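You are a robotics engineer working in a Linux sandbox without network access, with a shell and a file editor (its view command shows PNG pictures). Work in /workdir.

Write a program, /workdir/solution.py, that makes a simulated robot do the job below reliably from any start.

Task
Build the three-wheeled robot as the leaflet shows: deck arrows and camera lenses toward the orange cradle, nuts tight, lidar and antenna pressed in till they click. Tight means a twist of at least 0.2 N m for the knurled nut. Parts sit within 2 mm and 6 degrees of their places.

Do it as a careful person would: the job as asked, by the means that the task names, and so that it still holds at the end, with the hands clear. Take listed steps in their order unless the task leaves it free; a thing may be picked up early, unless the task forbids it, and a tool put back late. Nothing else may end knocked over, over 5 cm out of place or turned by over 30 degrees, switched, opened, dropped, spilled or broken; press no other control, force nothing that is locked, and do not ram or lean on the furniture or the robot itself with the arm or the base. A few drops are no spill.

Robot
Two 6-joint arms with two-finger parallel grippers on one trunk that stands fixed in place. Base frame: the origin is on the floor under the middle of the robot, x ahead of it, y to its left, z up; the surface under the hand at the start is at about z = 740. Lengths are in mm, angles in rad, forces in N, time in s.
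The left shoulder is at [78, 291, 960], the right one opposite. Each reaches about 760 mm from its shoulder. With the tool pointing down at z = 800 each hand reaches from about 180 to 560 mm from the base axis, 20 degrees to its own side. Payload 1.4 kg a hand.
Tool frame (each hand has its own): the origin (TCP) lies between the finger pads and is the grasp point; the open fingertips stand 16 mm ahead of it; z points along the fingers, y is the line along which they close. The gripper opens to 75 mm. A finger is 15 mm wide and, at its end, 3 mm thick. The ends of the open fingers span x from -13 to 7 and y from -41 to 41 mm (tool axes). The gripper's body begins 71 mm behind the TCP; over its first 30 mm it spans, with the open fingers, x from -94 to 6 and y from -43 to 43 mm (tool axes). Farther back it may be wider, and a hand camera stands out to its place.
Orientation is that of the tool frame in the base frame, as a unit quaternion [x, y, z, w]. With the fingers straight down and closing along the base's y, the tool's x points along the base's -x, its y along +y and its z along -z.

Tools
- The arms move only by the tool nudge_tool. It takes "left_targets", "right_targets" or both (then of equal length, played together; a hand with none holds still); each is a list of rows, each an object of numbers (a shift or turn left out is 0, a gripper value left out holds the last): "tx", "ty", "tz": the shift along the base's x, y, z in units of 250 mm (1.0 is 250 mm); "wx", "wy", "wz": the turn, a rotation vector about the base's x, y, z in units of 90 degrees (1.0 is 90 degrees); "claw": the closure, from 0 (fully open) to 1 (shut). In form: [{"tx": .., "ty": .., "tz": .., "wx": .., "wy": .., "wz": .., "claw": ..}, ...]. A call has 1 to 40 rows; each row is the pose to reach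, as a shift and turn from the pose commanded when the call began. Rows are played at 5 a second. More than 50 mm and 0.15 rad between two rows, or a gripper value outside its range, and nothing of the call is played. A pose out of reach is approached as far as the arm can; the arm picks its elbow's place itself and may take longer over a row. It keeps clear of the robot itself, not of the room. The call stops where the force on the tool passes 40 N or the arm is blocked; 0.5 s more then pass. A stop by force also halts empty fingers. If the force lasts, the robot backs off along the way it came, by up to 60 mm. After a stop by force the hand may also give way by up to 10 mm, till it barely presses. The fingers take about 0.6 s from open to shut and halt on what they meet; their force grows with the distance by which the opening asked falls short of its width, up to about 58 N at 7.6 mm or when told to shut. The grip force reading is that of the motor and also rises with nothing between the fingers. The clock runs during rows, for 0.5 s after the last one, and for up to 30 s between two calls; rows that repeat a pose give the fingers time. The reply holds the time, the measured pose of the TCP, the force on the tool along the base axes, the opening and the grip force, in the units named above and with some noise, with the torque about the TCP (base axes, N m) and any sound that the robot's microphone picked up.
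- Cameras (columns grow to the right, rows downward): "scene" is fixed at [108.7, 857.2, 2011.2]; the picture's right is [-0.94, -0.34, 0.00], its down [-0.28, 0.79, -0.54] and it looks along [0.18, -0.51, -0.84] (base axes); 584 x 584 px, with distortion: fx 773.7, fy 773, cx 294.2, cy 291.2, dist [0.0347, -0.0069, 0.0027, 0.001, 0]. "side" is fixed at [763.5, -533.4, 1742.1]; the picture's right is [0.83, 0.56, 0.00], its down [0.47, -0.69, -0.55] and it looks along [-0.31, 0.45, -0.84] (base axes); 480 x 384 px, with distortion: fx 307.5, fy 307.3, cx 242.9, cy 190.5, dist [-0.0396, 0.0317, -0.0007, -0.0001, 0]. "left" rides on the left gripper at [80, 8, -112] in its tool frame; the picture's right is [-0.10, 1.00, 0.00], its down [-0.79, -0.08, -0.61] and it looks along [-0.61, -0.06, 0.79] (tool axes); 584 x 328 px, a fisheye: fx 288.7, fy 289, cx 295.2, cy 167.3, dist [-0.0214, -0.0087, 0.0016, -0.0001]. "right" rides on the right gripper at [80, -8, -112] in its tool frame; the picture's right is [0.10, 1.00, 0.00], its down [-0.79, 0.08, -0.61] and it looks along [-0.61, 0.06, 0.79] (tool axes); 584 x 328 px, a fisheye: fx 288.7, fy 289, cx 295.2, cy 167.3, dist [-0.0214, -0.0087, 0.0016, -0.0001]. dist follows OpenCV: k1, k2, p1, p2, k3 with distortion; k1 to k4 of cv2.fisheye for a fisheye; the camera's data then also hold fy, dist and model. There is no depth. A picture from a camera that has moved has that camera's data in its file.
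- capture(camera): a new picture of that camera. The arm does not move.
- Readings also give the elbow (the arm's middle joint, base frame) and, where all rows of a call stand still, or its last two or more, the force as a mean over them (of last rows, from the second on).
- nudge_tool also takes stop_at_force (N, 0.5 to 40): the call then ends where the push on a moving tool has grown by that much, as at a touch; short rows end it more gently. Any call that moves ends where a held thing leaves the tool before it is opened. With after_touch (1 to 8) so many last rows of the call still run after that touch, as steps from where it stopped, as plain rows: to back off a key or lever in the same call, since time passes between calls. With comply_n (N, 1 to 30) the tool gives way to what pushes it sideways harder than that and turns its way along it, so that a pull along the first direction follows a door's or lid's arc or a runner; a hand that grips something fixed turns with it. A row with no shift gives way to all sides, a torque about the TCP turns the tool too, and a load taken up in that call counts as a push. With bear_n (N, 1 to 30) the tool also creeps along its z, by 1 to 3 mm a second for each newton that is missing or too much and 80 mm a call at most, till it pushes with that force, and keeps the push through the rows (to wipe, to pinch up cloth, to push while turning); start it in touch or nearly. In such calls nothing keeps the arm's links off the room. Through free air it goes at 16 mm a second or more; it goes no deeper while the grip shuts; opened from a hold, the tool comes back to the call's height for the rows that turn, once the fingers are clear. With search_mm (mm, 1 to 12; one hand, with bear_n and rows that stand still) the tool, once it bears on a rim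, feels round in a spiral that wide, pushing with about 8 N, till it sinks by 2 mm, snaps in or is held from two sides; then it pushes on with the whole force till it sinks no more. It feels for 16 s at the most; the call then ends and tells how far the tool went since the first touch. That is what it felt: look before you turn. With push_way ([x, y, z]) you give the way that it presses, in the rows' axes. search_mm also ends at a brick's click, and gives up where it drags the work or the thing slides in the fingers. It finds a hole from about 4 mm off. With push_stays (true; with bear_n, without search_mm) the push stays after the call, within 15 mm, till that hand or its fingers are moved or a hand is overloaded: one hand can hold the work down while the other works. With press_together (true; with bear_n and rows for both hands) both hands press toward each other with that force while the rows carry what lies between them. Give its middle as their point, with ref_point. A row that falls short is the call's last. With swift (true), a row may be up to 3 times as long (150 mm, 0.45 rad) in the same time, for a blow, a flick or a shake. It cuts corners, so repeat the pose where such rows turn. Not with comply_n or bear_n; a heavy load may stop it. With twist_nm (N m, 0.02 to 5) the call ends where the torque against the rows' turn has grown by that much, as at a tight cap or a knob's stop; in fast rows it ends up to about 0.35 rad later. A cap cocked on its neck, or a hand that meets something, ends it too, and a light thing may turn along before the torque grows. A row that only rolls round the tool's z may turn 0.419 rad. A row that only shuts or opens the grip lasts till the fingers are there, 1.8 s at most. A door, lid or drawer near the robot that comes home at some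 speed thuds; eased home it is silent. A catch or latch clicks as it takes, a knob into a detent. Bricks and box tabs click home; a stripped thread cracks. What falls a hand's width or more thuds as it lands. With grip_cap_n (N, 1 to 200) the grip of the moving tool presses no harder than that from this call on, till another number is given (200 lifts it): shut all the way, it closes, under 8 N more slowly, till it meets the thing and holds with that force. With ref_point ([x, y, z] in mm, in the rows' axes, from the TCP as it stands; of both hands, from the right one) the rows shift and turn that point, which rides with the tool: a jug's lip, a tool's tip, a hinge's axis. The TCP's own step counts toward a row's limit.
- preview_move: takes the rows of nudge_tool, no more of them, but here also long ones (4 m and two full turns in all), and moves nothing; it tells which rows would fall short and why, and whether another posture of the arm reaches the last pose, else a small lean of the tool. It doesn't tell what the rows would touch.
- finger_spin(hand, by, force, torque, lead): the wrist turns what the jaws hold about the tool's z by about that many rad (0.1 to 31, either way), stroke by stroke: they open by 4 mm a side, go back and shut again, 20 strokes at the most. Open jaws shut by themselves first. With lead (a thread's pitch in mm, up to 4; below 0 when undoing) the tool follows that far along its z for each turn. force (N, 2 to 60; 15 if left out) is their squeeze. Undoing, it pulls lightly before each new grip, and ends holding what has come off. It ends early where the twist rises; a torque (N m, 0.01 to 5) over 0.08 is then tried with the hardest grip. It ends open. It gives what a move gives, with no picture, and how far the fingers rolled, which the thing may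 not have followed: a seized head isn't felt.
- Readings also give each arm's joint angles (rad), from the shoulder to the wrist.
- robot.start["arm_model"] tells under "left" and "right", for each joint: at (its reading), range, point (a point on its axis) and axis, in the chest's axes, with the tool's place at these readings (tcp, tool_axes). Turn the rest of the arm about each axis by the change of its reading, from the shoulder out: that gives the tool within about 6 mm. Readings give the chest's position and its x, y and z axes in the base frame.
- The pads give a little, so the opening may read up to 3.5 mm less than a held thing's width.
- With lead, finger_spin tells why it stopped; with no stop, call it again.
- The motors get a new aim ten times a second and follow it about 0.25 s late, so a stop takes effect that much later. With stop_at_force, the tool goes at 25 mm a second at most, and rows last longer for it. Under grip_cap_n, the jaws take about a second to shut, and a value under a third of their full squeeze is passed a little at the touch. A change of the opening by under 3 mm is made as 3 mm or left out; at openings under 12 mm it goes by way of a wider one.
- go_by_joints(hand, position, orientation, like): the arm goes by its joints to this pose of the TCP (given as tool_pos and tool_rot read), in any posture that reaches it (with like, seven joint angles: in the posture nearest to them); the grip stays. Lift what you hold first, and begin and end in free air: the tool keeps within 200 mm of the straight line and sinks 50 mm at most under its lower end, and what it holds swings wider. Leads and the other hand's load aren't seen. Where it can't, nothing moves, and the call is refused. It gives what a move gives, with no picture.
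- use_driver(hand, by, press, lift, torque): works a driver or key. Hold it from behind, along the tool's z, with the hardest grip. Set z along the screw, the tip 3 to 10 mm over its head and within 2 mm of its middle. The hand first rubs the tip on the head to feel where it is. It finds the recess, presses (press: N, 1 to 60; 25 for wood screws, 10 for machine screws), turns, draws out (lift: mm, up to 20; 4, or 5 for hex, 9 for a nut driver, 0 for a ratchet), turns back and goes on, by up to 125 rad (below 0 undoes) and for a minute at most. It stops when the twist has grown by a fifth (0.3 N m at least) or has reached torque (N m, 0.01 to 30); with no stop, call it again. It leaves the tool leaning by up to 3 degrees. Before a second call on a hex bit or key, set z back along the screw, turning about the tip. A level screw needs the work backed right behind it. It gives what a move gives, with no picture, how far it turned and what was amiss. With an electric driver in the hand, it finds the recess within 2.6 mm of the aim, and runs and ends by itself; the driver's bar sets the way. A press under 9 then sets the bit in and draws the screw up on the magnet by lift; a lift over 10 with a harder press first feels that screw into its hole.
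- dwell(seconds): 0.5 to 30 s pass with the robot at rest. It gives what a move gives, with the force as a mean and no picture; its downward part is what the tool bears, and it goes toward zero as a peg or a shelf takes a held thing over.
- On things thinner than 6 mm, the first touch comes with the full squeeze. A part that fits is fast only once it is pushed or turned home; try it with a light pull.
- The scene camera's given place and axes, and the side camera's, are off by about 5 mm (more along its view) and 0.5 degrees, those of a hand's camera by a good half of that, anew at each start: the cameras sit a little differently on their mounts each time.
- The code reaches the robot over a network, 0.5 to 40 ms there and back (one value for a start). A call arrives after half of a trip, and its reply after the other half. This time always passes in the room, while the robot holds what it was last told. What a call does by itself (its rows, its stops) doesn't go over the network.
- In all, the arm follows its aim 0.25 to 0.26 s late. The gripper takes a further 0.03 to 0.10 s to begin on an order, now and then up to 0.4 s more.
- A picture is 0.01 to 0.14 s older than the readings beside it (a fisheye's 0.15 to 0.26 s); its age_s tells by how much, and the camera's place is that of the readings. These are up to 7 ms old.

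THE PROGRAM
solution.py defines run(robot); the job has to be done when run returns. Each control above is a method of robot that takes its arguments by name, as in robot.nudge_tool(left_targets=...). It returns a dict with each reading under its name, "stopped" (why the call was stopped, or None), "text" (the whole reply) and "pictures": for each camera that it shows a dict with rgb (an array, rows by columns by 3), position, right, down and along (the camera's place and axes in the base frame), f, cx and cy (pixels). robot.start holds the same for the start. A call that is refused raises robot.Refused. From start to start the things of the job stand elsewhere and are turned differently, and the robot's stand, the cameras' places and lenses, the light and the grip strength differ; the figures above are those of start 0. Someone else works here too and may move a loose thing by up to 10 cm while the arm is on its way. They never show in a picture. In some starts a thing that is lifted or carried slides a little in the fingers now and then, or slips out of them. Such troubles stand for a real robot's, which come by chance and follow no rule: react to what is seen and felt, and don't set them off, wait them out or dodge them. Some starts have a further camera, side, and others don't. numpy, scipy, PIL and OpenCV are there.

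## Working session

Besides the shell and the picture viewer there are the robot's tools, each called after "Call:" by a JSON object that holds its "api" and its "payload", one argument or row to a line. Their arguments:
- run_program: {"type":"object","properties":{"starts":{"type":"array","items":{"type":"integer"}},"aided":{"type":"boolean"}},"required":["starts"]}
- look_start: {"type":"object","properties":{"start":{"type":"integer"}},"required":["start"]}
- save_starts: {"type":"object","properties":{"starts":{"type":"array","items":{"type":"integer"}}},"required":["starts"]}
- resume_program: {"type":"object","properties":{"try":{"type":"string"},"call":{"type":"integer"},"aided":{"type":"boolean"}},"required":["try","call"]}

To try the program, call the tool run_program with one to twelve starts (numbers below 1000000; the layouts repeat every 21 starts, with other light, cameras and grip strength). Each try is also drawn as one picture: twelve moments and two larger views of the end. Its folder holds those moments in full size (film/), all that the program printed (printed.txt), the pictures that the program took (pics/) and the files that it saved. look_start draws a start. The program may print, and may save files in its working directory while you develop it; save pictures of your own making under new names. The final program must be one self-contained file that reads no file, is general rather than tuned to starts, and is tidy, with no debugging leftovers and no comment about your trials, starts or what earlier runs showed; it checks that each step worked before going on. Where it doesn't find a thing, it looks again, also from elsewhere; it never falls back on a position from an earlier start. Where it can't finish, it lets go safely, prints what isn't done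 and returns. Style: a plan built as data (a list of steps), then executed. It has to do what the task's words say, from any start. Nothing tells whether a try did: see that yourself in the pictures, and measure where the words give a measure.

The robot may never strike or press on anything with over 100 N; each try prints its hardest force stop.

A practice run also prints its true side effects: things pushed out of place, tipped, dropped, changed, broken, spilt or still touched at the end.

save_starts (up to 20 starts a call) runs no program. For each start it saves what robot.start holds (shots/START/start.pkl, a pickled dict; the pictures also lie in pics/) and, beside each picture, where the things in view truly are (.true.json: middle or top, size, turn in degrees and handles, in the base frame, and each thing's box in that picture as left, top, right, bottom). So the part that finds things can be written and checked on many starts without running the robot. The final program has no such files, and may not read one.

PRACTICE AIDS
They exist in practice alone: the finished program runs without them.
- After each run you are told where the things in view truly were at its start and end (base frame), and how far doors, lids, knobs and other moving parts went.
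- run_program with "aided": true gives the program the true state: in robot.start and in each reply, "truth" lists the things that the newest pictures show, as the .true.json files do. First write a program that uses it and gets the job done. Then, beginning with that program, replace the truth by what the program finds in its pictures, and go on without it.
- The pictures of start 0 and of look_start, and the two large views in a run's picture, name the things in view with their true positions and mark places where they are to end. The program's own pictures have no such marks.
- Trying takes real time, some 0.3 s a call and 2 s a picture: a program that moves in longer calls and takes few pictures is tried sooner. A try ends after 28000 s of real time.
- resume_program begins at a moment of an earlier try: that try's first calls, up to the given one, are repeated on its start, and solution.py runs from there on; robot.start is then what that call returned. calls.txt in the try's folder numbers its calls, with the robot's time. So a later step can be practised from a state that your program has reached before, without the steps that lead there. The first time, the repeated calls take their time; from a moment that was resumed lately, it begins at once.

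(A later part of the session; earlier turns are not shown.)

```bash
cd /workdir; cat src/j_hands.py
```

```text
# ---------------------------------------------------------------- handling

WEIGHTS = {"drive": 1.4, "battery": 1.2, "lower": 0.9, "upper": 0.8, "lidar": 0.8,
           "computer": 0.5, "stereo": 0.5, "nut": 0.4}
# How far a part may have slid in the fingers: hardly, a little, much.
SLIDES = spread(0.5, 0.1, 0.5, 0.3, 1.2, 0.3), spread(2.5, 0.3, 2.5, 1.5, 5, 1.5), spread(7, 1, 7, 3, 18, 3)


class Hands:
    """Picks parts up, sets them down and draws them nearer."""

    def __init__(self, eyes):
        self.eyes, self.rig, self.sight, self.planner = eyes, eyes.rig, eyes.sight, Planner(eyes.rig)

    def tool_for(self, body, frame):
        """The pose of the tool that puts the part that it holds at this frame."""
        return frame @ inverse(self.sight.belief.values[body])

    def spare(self, arm, body, tool, width, most):
        """The opening that leaves the fingers as much room beside the part as beside all else."""
        openings = np.minimum(width + 2 * np.arange(3.5, most + 0.1, 0.5), OPEN)
        postures = arm.joints_for(np.array([backed(tool, height) for height in (0, 12, 25)]))
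        space = Space(arm, skip=[body])
        room = [min(space.gaps(arm.balls(postures, opening, loaded=False), floor=1).min() + 1.5, (opening - width) / 2)
                for opening in openings]
        return openings[np.argmax(room)]

    def overlap(self, body, tool):
        """How far the fingertips reach down beside the part."""
        skin = carry(self.sight.where(body), body.shape.skin)
        tips = carry(tool, [(-5, 0, 15), (7, 0, 15)])
        return skin[norm((skin - tips[0])[:, :2], axis=1) < 30, 2].max(initial=0) - tips[:, 2].min()

    def reach(self, arm, body, grasp, width):
        """Brings the open fingers down beside the part; tells whether it stayed where it was meanwhile."""
        def goal():
            return self.sight.where(body) @ grasp

        opening = self.spare(arm, body, goal(), width, 8)
        travel(arm, arm.joints_for(backed(goal(), HOVER)), opening)
        if not self.eyes.check(self.eyes.shoot(arm.hand), body):
            return False
        spare = (opening - width) / 2
        weights = per(2, min(2, spare / 3), 3, 0.04, 0.06, 0.04) @ twist_axes(goal()).T
        above = np.clip(self.overlap(body, goal()) + 6, 10, HOVER - 8)
        arm.follow(arm.line(backed(goal(), above)), pace=20)
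        if not self.eyes.check(self.eyes.shoot(arm.hand), body):
            return False
        arm.settle(backed(goal(), above), weights, 4)
        arm.follow(arm.line(goal(), 5), pace=10, touching=True)
        note("pick miss", twist_between(arm.tool, goal()) @ twist_axes(goal()) * np.repeat([1, 57.3], 3), "above", above, "opening", opening)  #dbg
        arm.settle(goal(), per(2.5, 2.5, 2.2, 0.05, 0.07, 0.05) @ twist_axes(goal()).T, 3, touching=True)
        if norm(twist_between(arm.tool, goal())[:3]) > 5.5:
            raise Trouble(f"the fingers do not get down beside the {body.name}")
        return True

    def pick(self, body, move):
        """Grips the part; tells whether it stayed where it was till then."""
        arm = move.arm
        if not self.reach(arm, body, move.grasp, move.width):
            return False
        arm.relax()
        arm.grip(0)
        note("gripped", arm.opening, move.width, self.rig.reply[arm.hand + "_gripper_force"])  #dbg
        if not max(SHUT, move.width - 4.5) < arm.opening < move.width + 3.5:
            raise Trouble(f"the fingers do not hold the {body.name} as meant")
        self.sight.attach(body, arm.hand, move.grasp)
        arm.friction.weigh(WEIGHTS.get(body.kind, 0.2))
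        return True

    def see(self, arm, cameras):
        """Measures the part that the hand holds with these cameras; it has slid only if that fits clearly better."""
        if arm.opening < SHUT:
            raise Trouble(f"the {arm.load.name} has slipped out of the fingers")
        sight, body, pictures, trials = self.sight, arm.load, [self.eyes.shoot(camera) for camera in cameras], []
        prior = sight.belief
        for doubt, order in itertools.product(SLIDES, itertools.permutations(pictures)):
            sight.belief = prior.copy()
            sight.loosen_grip(body, doubt)
            shares = [sight.fit(picture, body, 0.42) for picture in order]
            slid = norm(carry(sight.belief.values[body] - prior.values[body], body.shape.corners), axis=1).mean()
            found = np.mean([max(share, 0.3) ** 3 for share in shares if share is not None] or [1]) ** (1 / 3)
            trials.append((found - min(slid / 60, 0.25), sight.belief))
            note("  see", shares, slid, trials[-1][0])  #dbg
            if trials[-1][0] > 0.78 + 0.08 * (len(cameras) == 1):
                break
        sight.belief = max(trials, key=lambda trial: trial[0])[1]

    def let_go(self, arm, rise, cov):
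        body = arm.load
        opening = self.spare(arm, body, arm.tool, arm.opening, 5)
        arm.relax()
        self.sight.release(body, cov)
        arm.friction.weigh(0)
        arm.grip(opening)
        arm.rise(max(rise, self.overlap(body, arm.tool) + 8))

    def set_down(self, arm, frame):
        """Puts the part on the bench and sees where it stays; a drive unit may roll a little on its wheel."""
        body = arm.load
        travel(arm, arm.joints_for(shift(z=HOVER) @ self.tool_for(body, frame)))
        self.see(arm, [arm.hand])
        arm.follow(arm.line(shift(z=6) @ self.tool_for(body, frame)), pace=20)
        arm.follow(arm.line(shift(z=-4) @ self.tool_for(body, frame), 4), pace=5, touching=True)
        note("set down", twist_between(self.sight.where(body), frame) * np.repeat([1, 57.3], 3))  #dbg
        rolling = np.r_[23 * np.cross(frame[:3, 0], UP), frame[:3, 0]] * radians(14) * (body.kind == "drive")
        self.let_go(arm, HOVER, spread(2, 2, 2, 3, 3, 3) + np.outer(rolling, rolling))
        self.eyes.check(self.eyes.shoot(arm.hand), body)

    def pinch(self, body, arm, grasp, width, way):
        """Draws the part along this way by its nearest end."""
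        if self.reach(arm, body, grasp, width):
            opening = arm.opening
            arm.relax()
            arm.grip(0)
            note("pinched", arm.opening, width)  #dbg
            if arm.opening > SHUT:
                arm.follow(arm.line(pose(at=way + 2 * UP) @ arm.tool), pace=15, touching=True)
                self.sight.nudge([body], way, np.zeros((6, 6)))
                arm.relax()
            arm.grip(opening)
            arm.rise(HOVER)

    def paw(self, body, arm, rest, way):
        """Draws the part along this way under the light push of one finger."""
        travel(arm, arm.joints_for(shift(z=HOVER) @ self.sight.where(body) @ rest), PAW_OPENING)
        if self.eyes.check(self.eyes.shoot(arm.hand), body):
            tool, force = self.sight.where(body) @ rest, 1 + 3.5 * WEIGHTS.get(body.kind, 0.2)
            arm.follow(arm.line(shift(z=12) @ tool), pace=15)
            arm.settle(shift(z=10) @ tool, per(2.5, 2.5, 4, 0.1, 0.1, 0.1), 3)
            for goal in (tool, pose(at=way) @ tool):
                arm.follow(arm.line(shift(z=-3) @ goal, 6), pace=8, touching=True, push=force * arm.give(goal[:3, 3]))
                note("paw at", twist_between(goal, arm.tool)[:3], self.rig.reply[arm.hand + "_force"])  #dbg
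            self.sight.nudge([body], way, np.zeros((6, 6)))
            arm.follow(arm.line(shift(z=HOVER) @ arm.tool), pace=15)

    def drag(self, body, whim):
        """Draws a part that no grasp reaches nearer over the bench, and finds it again."""
        if haul := self.planner.haul(body, whim):
            self.pinch(body, *haul)
        elif haul := self.planner.paw(body, whim):
            self.paw(body, *haul)
        if body in self.sight.bodies:
            self.eyes.keep(0)
            self.eyes.relocate([body])
        if not haul:
            raise Trouble(f"no hand gets hold of the {body.name}")


# ---------------------------------------------------------------- seating

LEAD = 1 / (2 * np.pi)  # How far a nut goes down for each radian.
TIGHT = 0.29  # The twist aimed at, N m, with a margin for the joints' friction.
BIT = radians(18)  # The shortest stroke on a nut.
FORCES = (5, 11, 17, 23, 28, 32, 35)
SNUG, LOOSE = spread(0.8, 0.8, 0.6, 1.2, 1.2, 1.5), spread(1.5, 1.5, 4, 3, 3, 3)


def outline(half_x, half_y, z=0):
    return np.array([(x, y, z) for x in (-half_x, half_x) for y in (-half_y, half_y)])


def circle(radius, z=0, turns=ROUND):
    return carry(turns, [(-radius, 0, z)])[:, 0]


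# The points with which a part meets its seat, and how much lower than the last the first of them is held on the way in.
# A part that goes over a stud leans the other way.
FEET = {"drive": (outline(13.5, 17.5, -14.5), 3.6), "battery": (outline(17.6, 35.5), 3.6),
        "computer": (outline(16.5, 27.6), 3.2), "stereo": (outline(11.5, 32.5), 3.2),
        "lidar": (circle(9), 1.2), "antenna": (circle(3.2, -8), 0.5),
        "short": (circle(3, -15), -0.5), "long": (circle(3, -25), -0.5), "nut": (circle(3), -0.4),
        **{kind: (circle(STUD_OUT, 0, THIRDS), 2.0) for kind in DECKS}}


@dataclass
class Step:
    """One part and its seat, which is a frame on the base part.

    entry: how far above its seat the part begins to engage. drops: the heights at which it may be let go.
    finish: rest, centre, press, push or screw. catch: how deep it has to sink to count as started.
    """
    kind: str
    base: str
    frame: np.ndarray
    entry: float
    drops: tuple = (0,)
    finish: str = "rest"
    catch: float = 3.8


def right(miss):
    """Whether a part that is this far from its seat counts as sitting in it."""
    return norm(miss[:2]) < 1.7 and miss[2] > -1.7 and norm(miss[3:]) < radians(4.5)


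class Fitter(Hands):
    """Gets the part that a hand holds into its seat, and checks that it sits there."""

    def seat_frame(self, step):
        return self.sight.where(self.eyes.parts(step.base)[0]) @ step.frame

    def wheel_way(self, step):
        """The way to a drive unit's wheel, which hangs lower than its foot and has to pass outside the cradle."""
        return self.seat_frame(step)[:3, 0] * (step.kind == "drive")

    def seat_frames(self, step):
        """All frames at which the part may be let go, and their costs for each arm, which feels its way outward."""
        seat, turns, drops = self.seat_frame(step), KINDS[step.kind].turns, np.array(step.drops)
        outs = np.array([[arm.outward(seat[:3, 3])] for arm in self.rig.arms.values()])
        against = 40 * np.maximum(outs @ self.wheel_way(step) - 0.55, 0)
        return (shift(z=drops)[:, None] @ seat @ turns).reshape(-1, 4, 4), np.repeat(drops / 24, len(turns)) + against

    def miss(self, body, step):
        """The twist from the part to its seat, turns that don't matter aside."""
        frame, seat, turns = self.sight.where(body), self.seat_frame(step), KINDS[step.kind].turns
        if len(turns) < len(ROUND):
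            return min((twist_between(frame, goal) for goal in seat @ turns), key=lambda twist: norm(twist[3:]))
        axis = frame[:3, 2] * (np.sign(frame[2, 2]) if len(turns) > len(ROUND) else 1)
        lean = np.cross(axis, seat[:3, 2])
        return np.r_[seat[:3, 3] - frame[:3, 3], unit(lean) * np.arctan2(norm(lean), axis @ seat[:3, 2])]

    def aligned(self, body, step, height, twist=np.zeros(6)):
        """The tool's pose that holds the part square over its seat, this far up, but for a twist about its foot."""
        frame = self.sight.where(body)
        seat = shift(z=height) @ twisted(frame, self.miss(body, step))
        return self.tool_for(body, twisted(seat, twist_at(frame[:3, 3] - self.foot(body, step)) @ twist))

    def foot(self, body, step):
        return self.sight.where(body)[:3, 3] + UP * FEET[step.kind][0][0, 2]

    def height(self, body, step):
        return -self.miss(body, step)[2]

    def engaged(self, body, step, aside=4, depth=2):
        """Whether the part is at least this deep in its seat or on its stud."""
        miss = self.miss(body, step)
        return norm(miss[:2]) < aside and -4 < -miss[2] < step.entry - depth and norm(miss[3:]) < radians(10)

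    def lean(self, step, way):
        """The turn that dips the part's leading corner, so that it finds the seat first and stops at its far wall."""
        feet, dip = FEET[step.kind]
        feet = (feet * (1, 1, 0)) @ self.seat_frame(step)[:3, :3].T
        slope = np.linalg.pinv(feet)[:, (feet @ way).argmax()]
        return np.cross(UP, slope) * dip / np.ptp(feet @ slope)

    def watch(self, arm, step, way):
        """Brings the other hand to where it sees the seat from another side; gives the cameras to look with."""
        other = self.rig.other(arm)
        target = carry(self.seat_frame(step), (0, 0, step.entry + SHAPES[step.kind].corners[:, 2].min()))
        view = self.sight.where(self.eyes.album[-1])[:3, 2] * (1, 1, 0)
        space = Space.beside(other, way)
        for near, far in ((190, 330), (280, 440)):
            with suppress(Trouble):
                other.follow(Space.beside(other).route(space.viewpoint(target, near, far, 32, unlike=[unit(view)])))
                return arm.hand, other.hand
        return (arm.hand,)

    def approach(self, arm, step, cameras):
        """Brings the part just over its seat and a little short of it, moving outward last."""
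        body, out = arm.load, arm.outward(self.seat_frame(step)[:3, 3])
        wheel = self.wheel_way(step)
        lean, level = self.lean(step, out - 3 * wheel), step.entry + abs(FEET[step.kind][1]) / 2 + 3

        def leaning(height, ahead):
            """The tool's pose at this height and this far out, with as much of the lean as the arm reaches."""
            for share in (1, 0.6, 0.3, 0):
                farthest = self.aligned(body, step, level, np.r_[3 * out, share * lean])
                if np.isfinite(arm.strain(arm.joints_for(farthest))):
                    break
            offset = ahead * out + wheel * max(2 - ahead * out @ wheel, 0)
            return self.aligned(body, step, height, np.r_[offset, share * lean])

        for _ in range(3):
            arm.follow(arm.line(leaning(level + 5, -6)), pace=10)
            note("hover", self.state(arm, step))  #dbg
            if self.height(body, step) > level:
                break
        self.see(arm, cameras)
        goal = leaning(level, -2.5)
        arm.follow(arm.line(goal), pace=6)
        span = norm(FEET[step.kind][0][0, :2]) * (len(KINDS[step.kind].turns) < len(ROUND))
        weights = per(2, 0.025, 0.45) @ [(*np.cross(UP, out), 0, 0, 0), (0, 0, 0, *out), (0, 0, 0, 0, 0, span)]
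        arm.settle(goal, weights @ twist_at(self.foot(body, step) - arm.tool[:3, 3]), 3, usable=(0, 4, 5))
        note("approach", self.state(arm, step), "lean", np.degrees(lean))  #dbg

    def state(self, arm, step):  #dbg
        m, out = self.miss(arm.load, step), arm.outward(self.seat_frame(step)[:3, 3])  #dbg
        m = -twist_at(self.foot(arm.load, step) - self.sight.where(arm.load)[:3, 3]) @ m  #dbg
< truncated lines 290-355 >
...t and slides it down its seat to this height, in strides that grow as long as it follows.

        A spacer wedges on its stud if the soft wrist gives way, so for it the aims lead by a push straight down.
        """
        body, stalls = arm.load, 0
        stride, force, end = (4, 3, height - 1) if step.kind in SPACERS else (14, 0, height - 4)
        while stalls < 5:
            start, push = self.height(body, step), (force + 2 * stalls) * arm.give(self.foot(body, step))
            stride = min(stride, start - end)
            arm.follow(arm.line(self.aligned(body, step, start - stride), 6), pace=8, touching=True, push=push)
            now = self.height(body, step)
            note("down", self.state(arm, step), now, "to", height, "stride", stride, "lag", np.degrees(arm.aim - arm.reading))  #dbg
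            if now < height + 2.5:
                return
            if start - now > max(0.4 * stride, 1.5):
                stride = min(2 * stride, 30)
                continue
            stride, stalls = 8, stalls + 1
            if stalls % 2:
                self.rub(arm, step, now - 2.5, 0, 0)
            else:
                self.see(arm, cameras)

    def centre(self, arm, step, cameras, clicks):
        """Takes the part off the walls of its pocket, and presses it home if it sits tight."""
        body = arm.load
        self.see(arm, cameras)
        note("centre", self.miss(body, step) * np.repeat([1, 57.3], 3))  #dbg
        if not self.engaged(body, step):
            raise Trouble(f"the {body.name} rides on the rim of its pocket")
        high = self.height(body, step) > 1.2
        if norm(self.miss(body, step)[:2]) > 1.1:
            weights = per(1.2, 1.2, 2.5, 0.04, 0.04, 0.04) @ twist_at(self.foot(body, step) - arm.tool[:3, 3])
            arm.settle(self.aligned(body, step, 1.8), weights, 6, touching=True)
            note("centred", self.miss(body, step) * np.repeat([1, 57.3], 3))  #dbg
        for forces in (FORCES[:2], FORCES[1:4], FORCES[2:6]):
            if high:
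                self.press(arm, self.foot(body, step), clicks, forces)
                cameras = [arm.hand]
                self.see(arm, cameras)
                high = self.height(body, step) > 1.5
                note("pressed", self.miss(body, step) * np.repeat([1, 57.3], 3))  #dbg
        return cameras

    def press(self, arm, point, clicks, forces=FORCES):
        """Pushes straight down at this point, harder and harder, till there have been more than so many clicks."""
        park(self.rig.other(arm))
        push = arm.give(point)
        start = arm.reading + arm.friction.lag(arm.joints, np.sign(push) * (abs(push) > 2e-4))
        for force in forces:
            if self.rig.clicks == clicks:
                arm.send([start + push * force] * 2, pace=20)
                note("press", force, arm.tool[:3, 3], "F", self.rig.reply[arm.hand + "_force"], self.rig.reply[arm.hand + "_ft_torque"], "lag", np.degrees(arm.aim - arm.reading), self.rig.clicks - clicks)  #dbg
        arm.send([start], pace=35)

    def push(self, arm, body, clicks):
        """Presses on the part's top with the tips of the shut fingers."""
        arm.grip(0)
        top = carry(self.sight.where(body), (0, 0, body.shape.corners[:, 2].max()))
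        tool = pose(arm.tool[:3, :3], top) @ shift(-1, 0, -15)
        arm.follow(arm.line(shift(z=8) @ tool), pace=15)
        arm.follow(arm.line(shift(z=-4) @ tool, 4), pace=6, touching=True)
        self.press(arm, top, clicks)
        arm.rise(HOVER)

    def screw(self, body, step, whim):
        """Turns the nut down in strokes with a light grip, near the end bit by bit, and tightens it once it bears."""
        stroke = self.planner.stroke(body, self.seat_frame(step), whim)
        arm, span, angle, idle = stroke.arm, stroke.span, stroke.entry, [0.08]
        first = stroke.first  #dbg

        def tools(angles, opening):
            lifts = stroke.lift * (opening == NUT_FREE) * np.clip(np.array(angles) / BIT - 1.2, 0, 1)
            feet = pose(at=self.sight.where(body)[:3, 3]) @ shift(z=np.maximum(lifts - self.height(body, step), 0))
            return feet @ turn("z", -np.array(angles)) @ stroke.first

        def swing(end, opening):
            """Turns the hand round the nut to this angle; gives the twist that is felt there."""
            nonlocal angle
            angles, angle = np.linspace(angle, end, 40), end
            steps = abs(np.diff([angles / BIT, arm.joints_for(tools(angles, opening))[:, 2] / BEND])).max(0)
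            rows = np.r_[0, steps.cumsum() / 0.55]
            angles = np.interp(np.linspace(0, rows[-1], int(rows[-1] + 1.8)), rows, angles)
            arm.swing(arm.joints_for(tools(angles, opening)), opening)
            note("  swing", np.degrees(end), "h", self.height(body, step), "M", self.rig.reply[arm.hand + "_ft_torque"], arm.opening, self.rig.reply[arm.hand + "_gripper_force"], "lag", np.degrees(arm.aim - arm.reading), "off", twist_between(tools(end, opening), arm.tool)[:3] @ (turn("z", -end) @ pose(np.c_[np.cross(first[:3, 1], UP), first[:3, 1], UP]))[:3, :3])  #dbg
            if norm(twist_between(tools(end, opening), arm.tool)[:3]) > 11:
                raise Trouble(f"the fingers catch on something beside the {body.name}")
            return arm.read("ft_torque")[2]

        def probe(opening):
            """The twist after one short stroke. The soft arm and pads limit it, so that it cannot strip the thread."""
            swing(0, NUT_FREE)
            arm.grip(opening)
            return swing(BIT, opening)

        def tighten():
            """Tells whether the nut withstands the twist asked for, twice running, under a firmer and firmer grip."""
            empty, twists = probe(NUT_FREE), [0]
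            for squeeze in (4.5, 6, 8, 8, 8, 8):
                twists.append(probe(NUT_WIDTH - squeeze) - empty)
                note("tighten", twists[-1])  #dbg
                if min(twists[-2:]) > TIGHT or twists[-1] < 0.1:
                    break
            arm.relax()
            arm.grip(NUT_FREE)
            return np.mean(sorted(twists)[-2:]) > TIGHT - 0.04 and twists[-1] > 0.2

        park(self.rig.other(arm))
        note("stroke", arm.hand, np.degrees(span), "lift", stroke.lift, "lean", np.degrees(np.arccos(-first[2, 2])), np.degrees(arm.joints_for(tools([0, span], 0))).round().tolist())  #dbg
        if not self.reach(arm, body, inverse(self.sight.where(body)) @ tools(angle, NUT_FREE), NUT_WIDTH):
            raise Trouble(f"the {body.name} is not on its stud")
        bears = self.height(body, step) < 0.7
        for count in range(int(8.5 / LEAD / span) + 4):
            if bears and tighten():
                break
            swing(0, NUT_FREE)
            if count % 3 == 2:
                self.eyes.jostle(0.2, 0.4)
                self.sight.fit(self.eyes.shoot(arm.hand), body, 0.4)
                note("height", self.height(body, step))  #dbg
            bears = False
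            while angle < span - 0.1 and not bears:
                height = self.height(body, step)
                turned = min(max((height - 0.6) / LEAD, 2 * BIT), span - angle)
                twist = swing(angle + turned, NUT_WIDTH - 2.4)
                self.sight.nudge([body], -0.9 * LEAD * turned * UP, spread(0.01, 0.01, 0.1, 0.01, 0.01, 0.01))
                idle += [twist] * int(height > 1)
                bears = twist > np.median(idle) + 0.1 + 0.06 * (height > 2)
            bears |= self.height(body, step) < -0.9
        else:
            raise Trouble(f"the {body.name} does not get tight")
        arm.rise(HOVER)
        self.eyes.jostle(0.7, 1.5)
        self.verify(body, step, [arm.hand])

    def verify(self, body, step, cameras, height=0):
        """Checks by eye, if need be from more sides, that the part sits in its seat or this far up on it."""
        sight, eyes = self.sight, self.eyes
        seat = inverse(self.seat_frame(step)) @ shift(z=height) @ twisted(sight.where(body), self.miss(body, step))
        pictures, body.seated = [eyes.shoot(camera) for camera in cameras], False

        def trial(prior, doubt):
            """The belief, the share of edges found and the miss, when the part may be this far from its place."""
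            sight.belief = prior.copy()
            sight.tie(body, eyes.parts(step.base)[0], self.seat_frame(step) @ seat, doubt)
            areas = np.array([sight.presence(picture, body)[1] for picture in pictures])
            fits = [(sight.fit(pictures[k], body, 0.3), areas[k] ** 0.5) for k in np.argsort(-areas) if areas[k] > 170]
            shares, weights = np.array([fit for fit in fits if fit[0] is not None] or [(0, 1)]).T
            return sight.belief, np.average(shares, weights=weights), self.miss(body, step) + (0, 0, height, 0, 0, 0)

        for looks in range(3):
            if looks:
                target = carry(self.seat_frame(step), body.shape.middle)
                views = [unit(sight.where(old)[:3, 2] * (1, 1, 0)) for old in pictures]
                pictures.append(eyes.look(eyes.nearest_arm(target), target, 170, 300, 40, unlike=views))
            prior = sight.belief
            snug, share, miss = trial(prior, SNUG)
            loose, best, far = trial(prior, (1 + looks) ** 2 * LOOSE)
            note("verify", share, miss * np.repeat([1, 57.3], 3), best, far * np.repeat([1, 57.3], 3))  #dbg
            if share > 0.42 and right(miss) and (share > best - 0.08 or right(far)):
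                sight.belief, body.seated = snug, not height
                return
            sight.belief = prior
        sight.belief = loose
        if best < 0.4:
            eyes.relocate([body])
        raise Trouble(f"the {body.name} does not sit right")


# ---------------------------------------------------------------- whole steps

class Builder(Fitter):
    """Carries out the steps of the plan, and gets over mishaps."""

    def candidates(self, step):
        """The loose parts of the step's kind, the nearest to the seat first."""
        bodies = [body for body in self.eyes.parts(step.kind) if not body.seated]
        if not bodies:
            self.eyes.survey()
            raise Trouble(f"the {KINDS[step.kind].name} was not to be seen")
        return sorted(bodies, key=lambda body: norm((self.sight.where(body) - self.seat_frame(step))[:3, 3]))

    def advance(self, step, clicks, whim):
        """Makes the next move toward the step's end; tells whether that is reached."""
        self.eyes.keep(0)
        self.eyes.hints = {step.kind: shift(z=np.arange(0, step.entry + 3, 3)) @ self.seat_frame(step)}
        bodies = self.candidates(step)
        body, engaged = bodies[0], self.engaged(bodies[0], step)
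        if step.kind == "stereo" and body not in self.eyes.faced:
            self.eyes.face(body)
            return False
        if engaged and step.finish == "screw":
            self.screw(body, step, whim)
            return True
        if engaged and right(self.miss(body, step)) and (step.finish in ("rest", "centre") or self.rig.clicks > clicks):
            self.verify(body, step, [])
            return True
        for body in bodies[:1] if engaged else bodies:
            if move := self.planner.plan(body, *self.seat_frames(step), step.entry + 14, whim):
                break
        else:
            self.drag(body, whim)
            return False
        note("move", move.arm.hand, move.width, move.final, move.target[:3, 3], np.degrees(move.arm.joints_for(self.sight.where(body) @ move.grasp)), np.degrees(move.arm.joints_for(move.target @ move.grasp)))  #dbg
        arm, cameras, drop = move.arm, [move.arm.hand], (move.target - self.seat_frame(step))[2, 3]
        if not self.pick(body, move):
            return False
        if not engaged:
            arm.rise(HOVER, pace=15)
            self.see(arm, [arm.hand])
            if not move.final:
                self.set_down(arm, move.target)
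                return False
            cameras = self.insert(arm, step, move)
        if step.finish != "screw":
            self.lower(arm, step, drop, cameras)
        if step.finish == "centre":
            cameras = self.centre(arm, step, cameras, clicks)
        if step.finish == "press":
            self.press(arm, self.foot(body, step), clicks)
        self.let_go(arm, max(step.entry + 12 - drop, 30), np.zeros((6, 6)))
        if step.finish == "push" and self.rig.clicks == clicks:
            self.push(arm, body, clicks)
        if step.finish in ("press", "push"):
            if self.rig.clicks == clicks:
                raise Trouble(f"the {body.name} does not click")
            cameras = [arm.hand]
        self.verify(body, step, cameras, drop * (step.finish == "screw"))
        if step.finish == "screw":
            self.screw(body, step, whim)
        return True

    def recover(self, step):
        """Leaves both hands empty and in free air, and every part's place known."""
        for arm in sorted(self.rig.arms.values(), key=lambda arm: bool(arm.load)):
            body = arm.load
            arm.reset()
            if body:
                arm.grip(0)
            if body and arm.opening > SHUT and self.engaged(body, step):
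                self.let_go(arm, step.entry + 12, spread(1, 1, 3, 2, 2, 2))
            elif body and arm.opening > SHUT:
                if Space(arm).clearance(arm.joints[None])[0] < 20:
                    arm.rise(HOVER, pace=15)
                self.see(arm, [arm.hand])
                self.set_down(arm, self.planner.spot_for(arm))
            elif body:
                self.sight.release(body, spread(3, 3, 3, 5, 5, 5))
                arm.friction.weigh(0)
                arm.rise(HOVER)
                self.eyes.keep(0)
                self.eyes.relocate([body])
            else:
                if Space(arm).clearance(arm.joints[None])[0] < 12:
                    arm.grip(min(arm.opening + 8, OPEN))
                    arm.rise(HOVER)
                with suppress(Trouble):
                    park(arm)

    def place(self, step):
        """Takes a part of the step's kind to its seat, if need be in several moves and after mishaps."""
        clicks, mishaps, sound = self.rig.clicks, 0, True
        for moves in range(24):
            try:
                if not sound:
                    self.eyes.jostle(1.5, 2)
                    self.recover(step)
                sound = True
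                if self.advance(step, clicks, min(mishaps + moves // 6, 3)):
                    return
            except self.rig.troubles as trouble:
                print(f"Trying again: {trouble}.")
                note("TROUBLE", trouble, "" if isinstance(trouble, Trouble) else traceback.format_exc())  #dbg
                mishaps, sound = mishaps + 1, False
                if mishaps > globals().get("MAX_MISHAPS", 99): break  #dbg
        raise Trouble(f"the {KINDS[step.kind].name} could not be fitted")
```

```bash
cd /workdir; sed -n 286,358p src/j_hands.py; cat src/k_plan.py
```

```text
    def state(self, arm, step):  #dbg
        m, out = self.miss(arm.load, step), arm.outward(self.seat_frame(step)[:3, 3])  #dbg
        m = -twist_at(self.foot(arm.load, step) - self.sight.where(arm.load)[:3, 3]) @ m  #dbg
        return np.r_[m[:3] @ out, m[:3] @ np.cross(UP, out), m[2] - step.entry, np.degrees(m[3:])]  #dbg

    def rub(self, arm, step, level, depth, advance):
        """Rubs the part from side to side and outward under a light push, till it sinks this deep under its level."""
        body, foot = arm.load, self.foot(arm.load, step)
        out, slopes = arm.outward(foot), arm.jacobian(foot)
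        side = np.cross(UP, out)
        ways = np.array([np.r_[out, 0, 0, 0], np.r_[side, 0, 0, 0], np.r_[UP, 0, 0, 0], np.r_[0, 0, 0, UP]]) @ slopes
        outward, across, about = np.zeros((3, 6))
        outward[1:3], across[0] = np.linalg.solve(ways[[0, 2], 1:3], (1, 0)), 1 / ways[1, 0]
        about[[0, 5]] = np.linalg.solve(ways[[1, 3]][:, [0, 5]], (0, 1)) * (step.kind in DECKS)

        def off():
            miss = twist_at(self.foot(body, step) - self.sight.where(body)[:3, 3]) @ self.miss(body, step)
            return -miss[:3] @ out, -miss[:3] @ side

        press, clicks = arm.friction.lag(arm.joints, 1)[1] + radians(0.45), self.rig.clicks
        aim = arm.reading + arm.friction.lag(arm.joints, np.array([0, 0, -0.8 * bool(advance), 0, 0, 0]))
        aim += slopes[2] * -2 / 1000 / STIFFNESS - off()[1] * across
        swing, last, heights, outs = 7, off(), [self.height(body, step)], [-np.inf] * 8
        for count in range(24):
            aloft = bool(advance) and heights[-1] > level + 0.5
            if aloft and count > 3 and heights[-3] - heights[-1] < 0.5:
                level, aloft, press = heights[-1], False, press - radians(0.24)
            press += radians(0.12) * (aloft and count > 0)
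            fall = np.clip(heights[-1] - level - 0.5, 0, 6) if aloft else 1.5 * (heights[-1] < step.entry - 1.8)
            aim[1] = arm.reading[1] + press + fall / -ways[2, 1]
            aim += outward * advance * (np.clip(-2.5 - last[0], 0, 2) + (not aloft))
            wiggle = (-1) ** (count // 2) * radians(2) * (not aloft)
            arm.send([aim + (-1) ** count * swing * across + wiggle * about], pace=4)
            now = off()
            heights.append(self.height(body, step))
            note("  rub", count, self.state(arm, step), "swing", swing, "lag", np.degrees(arm.aim - arm.reading))  #dbg
            if heights[-1] < level - depth or self.rig.clicks > clicks:
                return norm(now) < 5
            outs.append(-np.inf if aloft else now[0])
            if now[0] > 3 or now[0] < outs[-9] + 0.6 or not advance and count > 4:
                break
            swing, last = np.clip(swing + 0.4 * (5.5 - abs(now[1] - last[1])) * (count > 0), 4, 12), now
        return False

    def insert(self, arm, step, move):
        """Carries the part over its seat and gets it started there; gives the cameras that see this."""
        body, drop = arm.load, (move.target - self.seat_frame(step))[2, 3]
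        way = arm.joints_for(shift(z=np.linspace(step.entry + 14 - drop, 0, 4)) @ self.tool_for(body, move.target))
        if not np.isfinite(way).all():
            raise Trouble(f"the {body.name} is not held so that it reaches its seat")
        travel(arm, way[0])
        self.see(arm, [arm.hand])
        cameras = self.watch(arm, step, way[1:])
        for _ in range(4):
            self.approach(arm, step, cameras)
            caught = self.rub(arm, step, step.entry, step.catch, 0.6)
            self.eyes.jostle(0.3, 0.5)
            if caught:
                return cameras
            self.see(arm, cameras)
            note("missed", self.state(arm, step))  #dbg
            if self.engaged(body, step, 2.5, 0.2 if step.finish == "centre" else 2):
                return cameras
            arm.follow(arm.line(shift(z=step.entry + 8 - self.height(body, step)) @ arm.tool), pace=8, touching=True)
            self.see(arm, cameras)
        raise Trouble(f"the {body.name} does not go into its seat")

    def lower(self, arm, step, height, cameras):
        """Straightens the part and slides it down its seat to this height, in strides that grow as long as it follows.

        A spacer wedges on its stud if the soft wrist gives way, so for it the aims lead by a push straight down.
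        """
# ---------------------------------------------------------------- the job

PLAN = [
    *(Step("drive", "chassis", third @ shift(78, 0, 45), 11.4) for third in THIRDS),
    *(Step("short", "chassis", third @ shift(-STUD_OUT, 0, 45), 101, (0, 12, 24, 36)) for third in THIRDS),
    Step("lower", "chassis", shift(z=60), 71, (0, 10, 20)),
    Step("computer", "lower", shift(52.1, 0, 4), 7, finish="centre"),
    Step("battery", "lower", shift(-8.1, 0, 4), 12, finish="centre"),
    *(Step("long", "chassis", third @ shift(-STUD_OUT, 0, 89), 67, (0, 12, 24, 36)) for third in THIRDS),
    Step("upper", "chassis", shift(z=114), 17),
    *(Step("nut", "chassis", third @ shift(-STUD_OUT, 0, 118), 13, (6.7,), "screw") for third in THIRDS),
    Step("antenna", "upper", shift(-30.2, 52, 12.6), 8, (2,), "press", 3),
    Step("lidar", "upper", shift(z=8.7), 8.3, (2,), "push", 3),
    Step("stereo", "upper", shift(57.9, 0, 4), 7, finish="centre"),
]


def run(robot):
    builder, todo = Builder(Eyes(Rig(robot))), list(PLAN)
    try:
        builder.eyes.calibrate()
        builder.eyes.survey()
        checkpoint(builder.eyes, "surveyed")  #dbg
        while todo:
            note("=== STEP", len(PLAN) - len(todo), todo[0].kind)  #dbg
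            builder.place(todo[0])
            todo.pop(0)
            checkpoint(builder.eyes)  #dbg
    except builder.rig.troubles as trouble:
        print(f"Giving up: {trouble}.")
        note(traceback.format_exc())  #dbg
        with suppress(*builder.rig.troubles):
            builder.recover(todo[0])
    for arm in builder.rig.arms.values():
        with suppress(*builder.rig.troubles):
            park(arm)
    print("Not fitted: " + ", ".join(KINDS[step.kind].name for step in todo) if todo else "The robot is built.")
```

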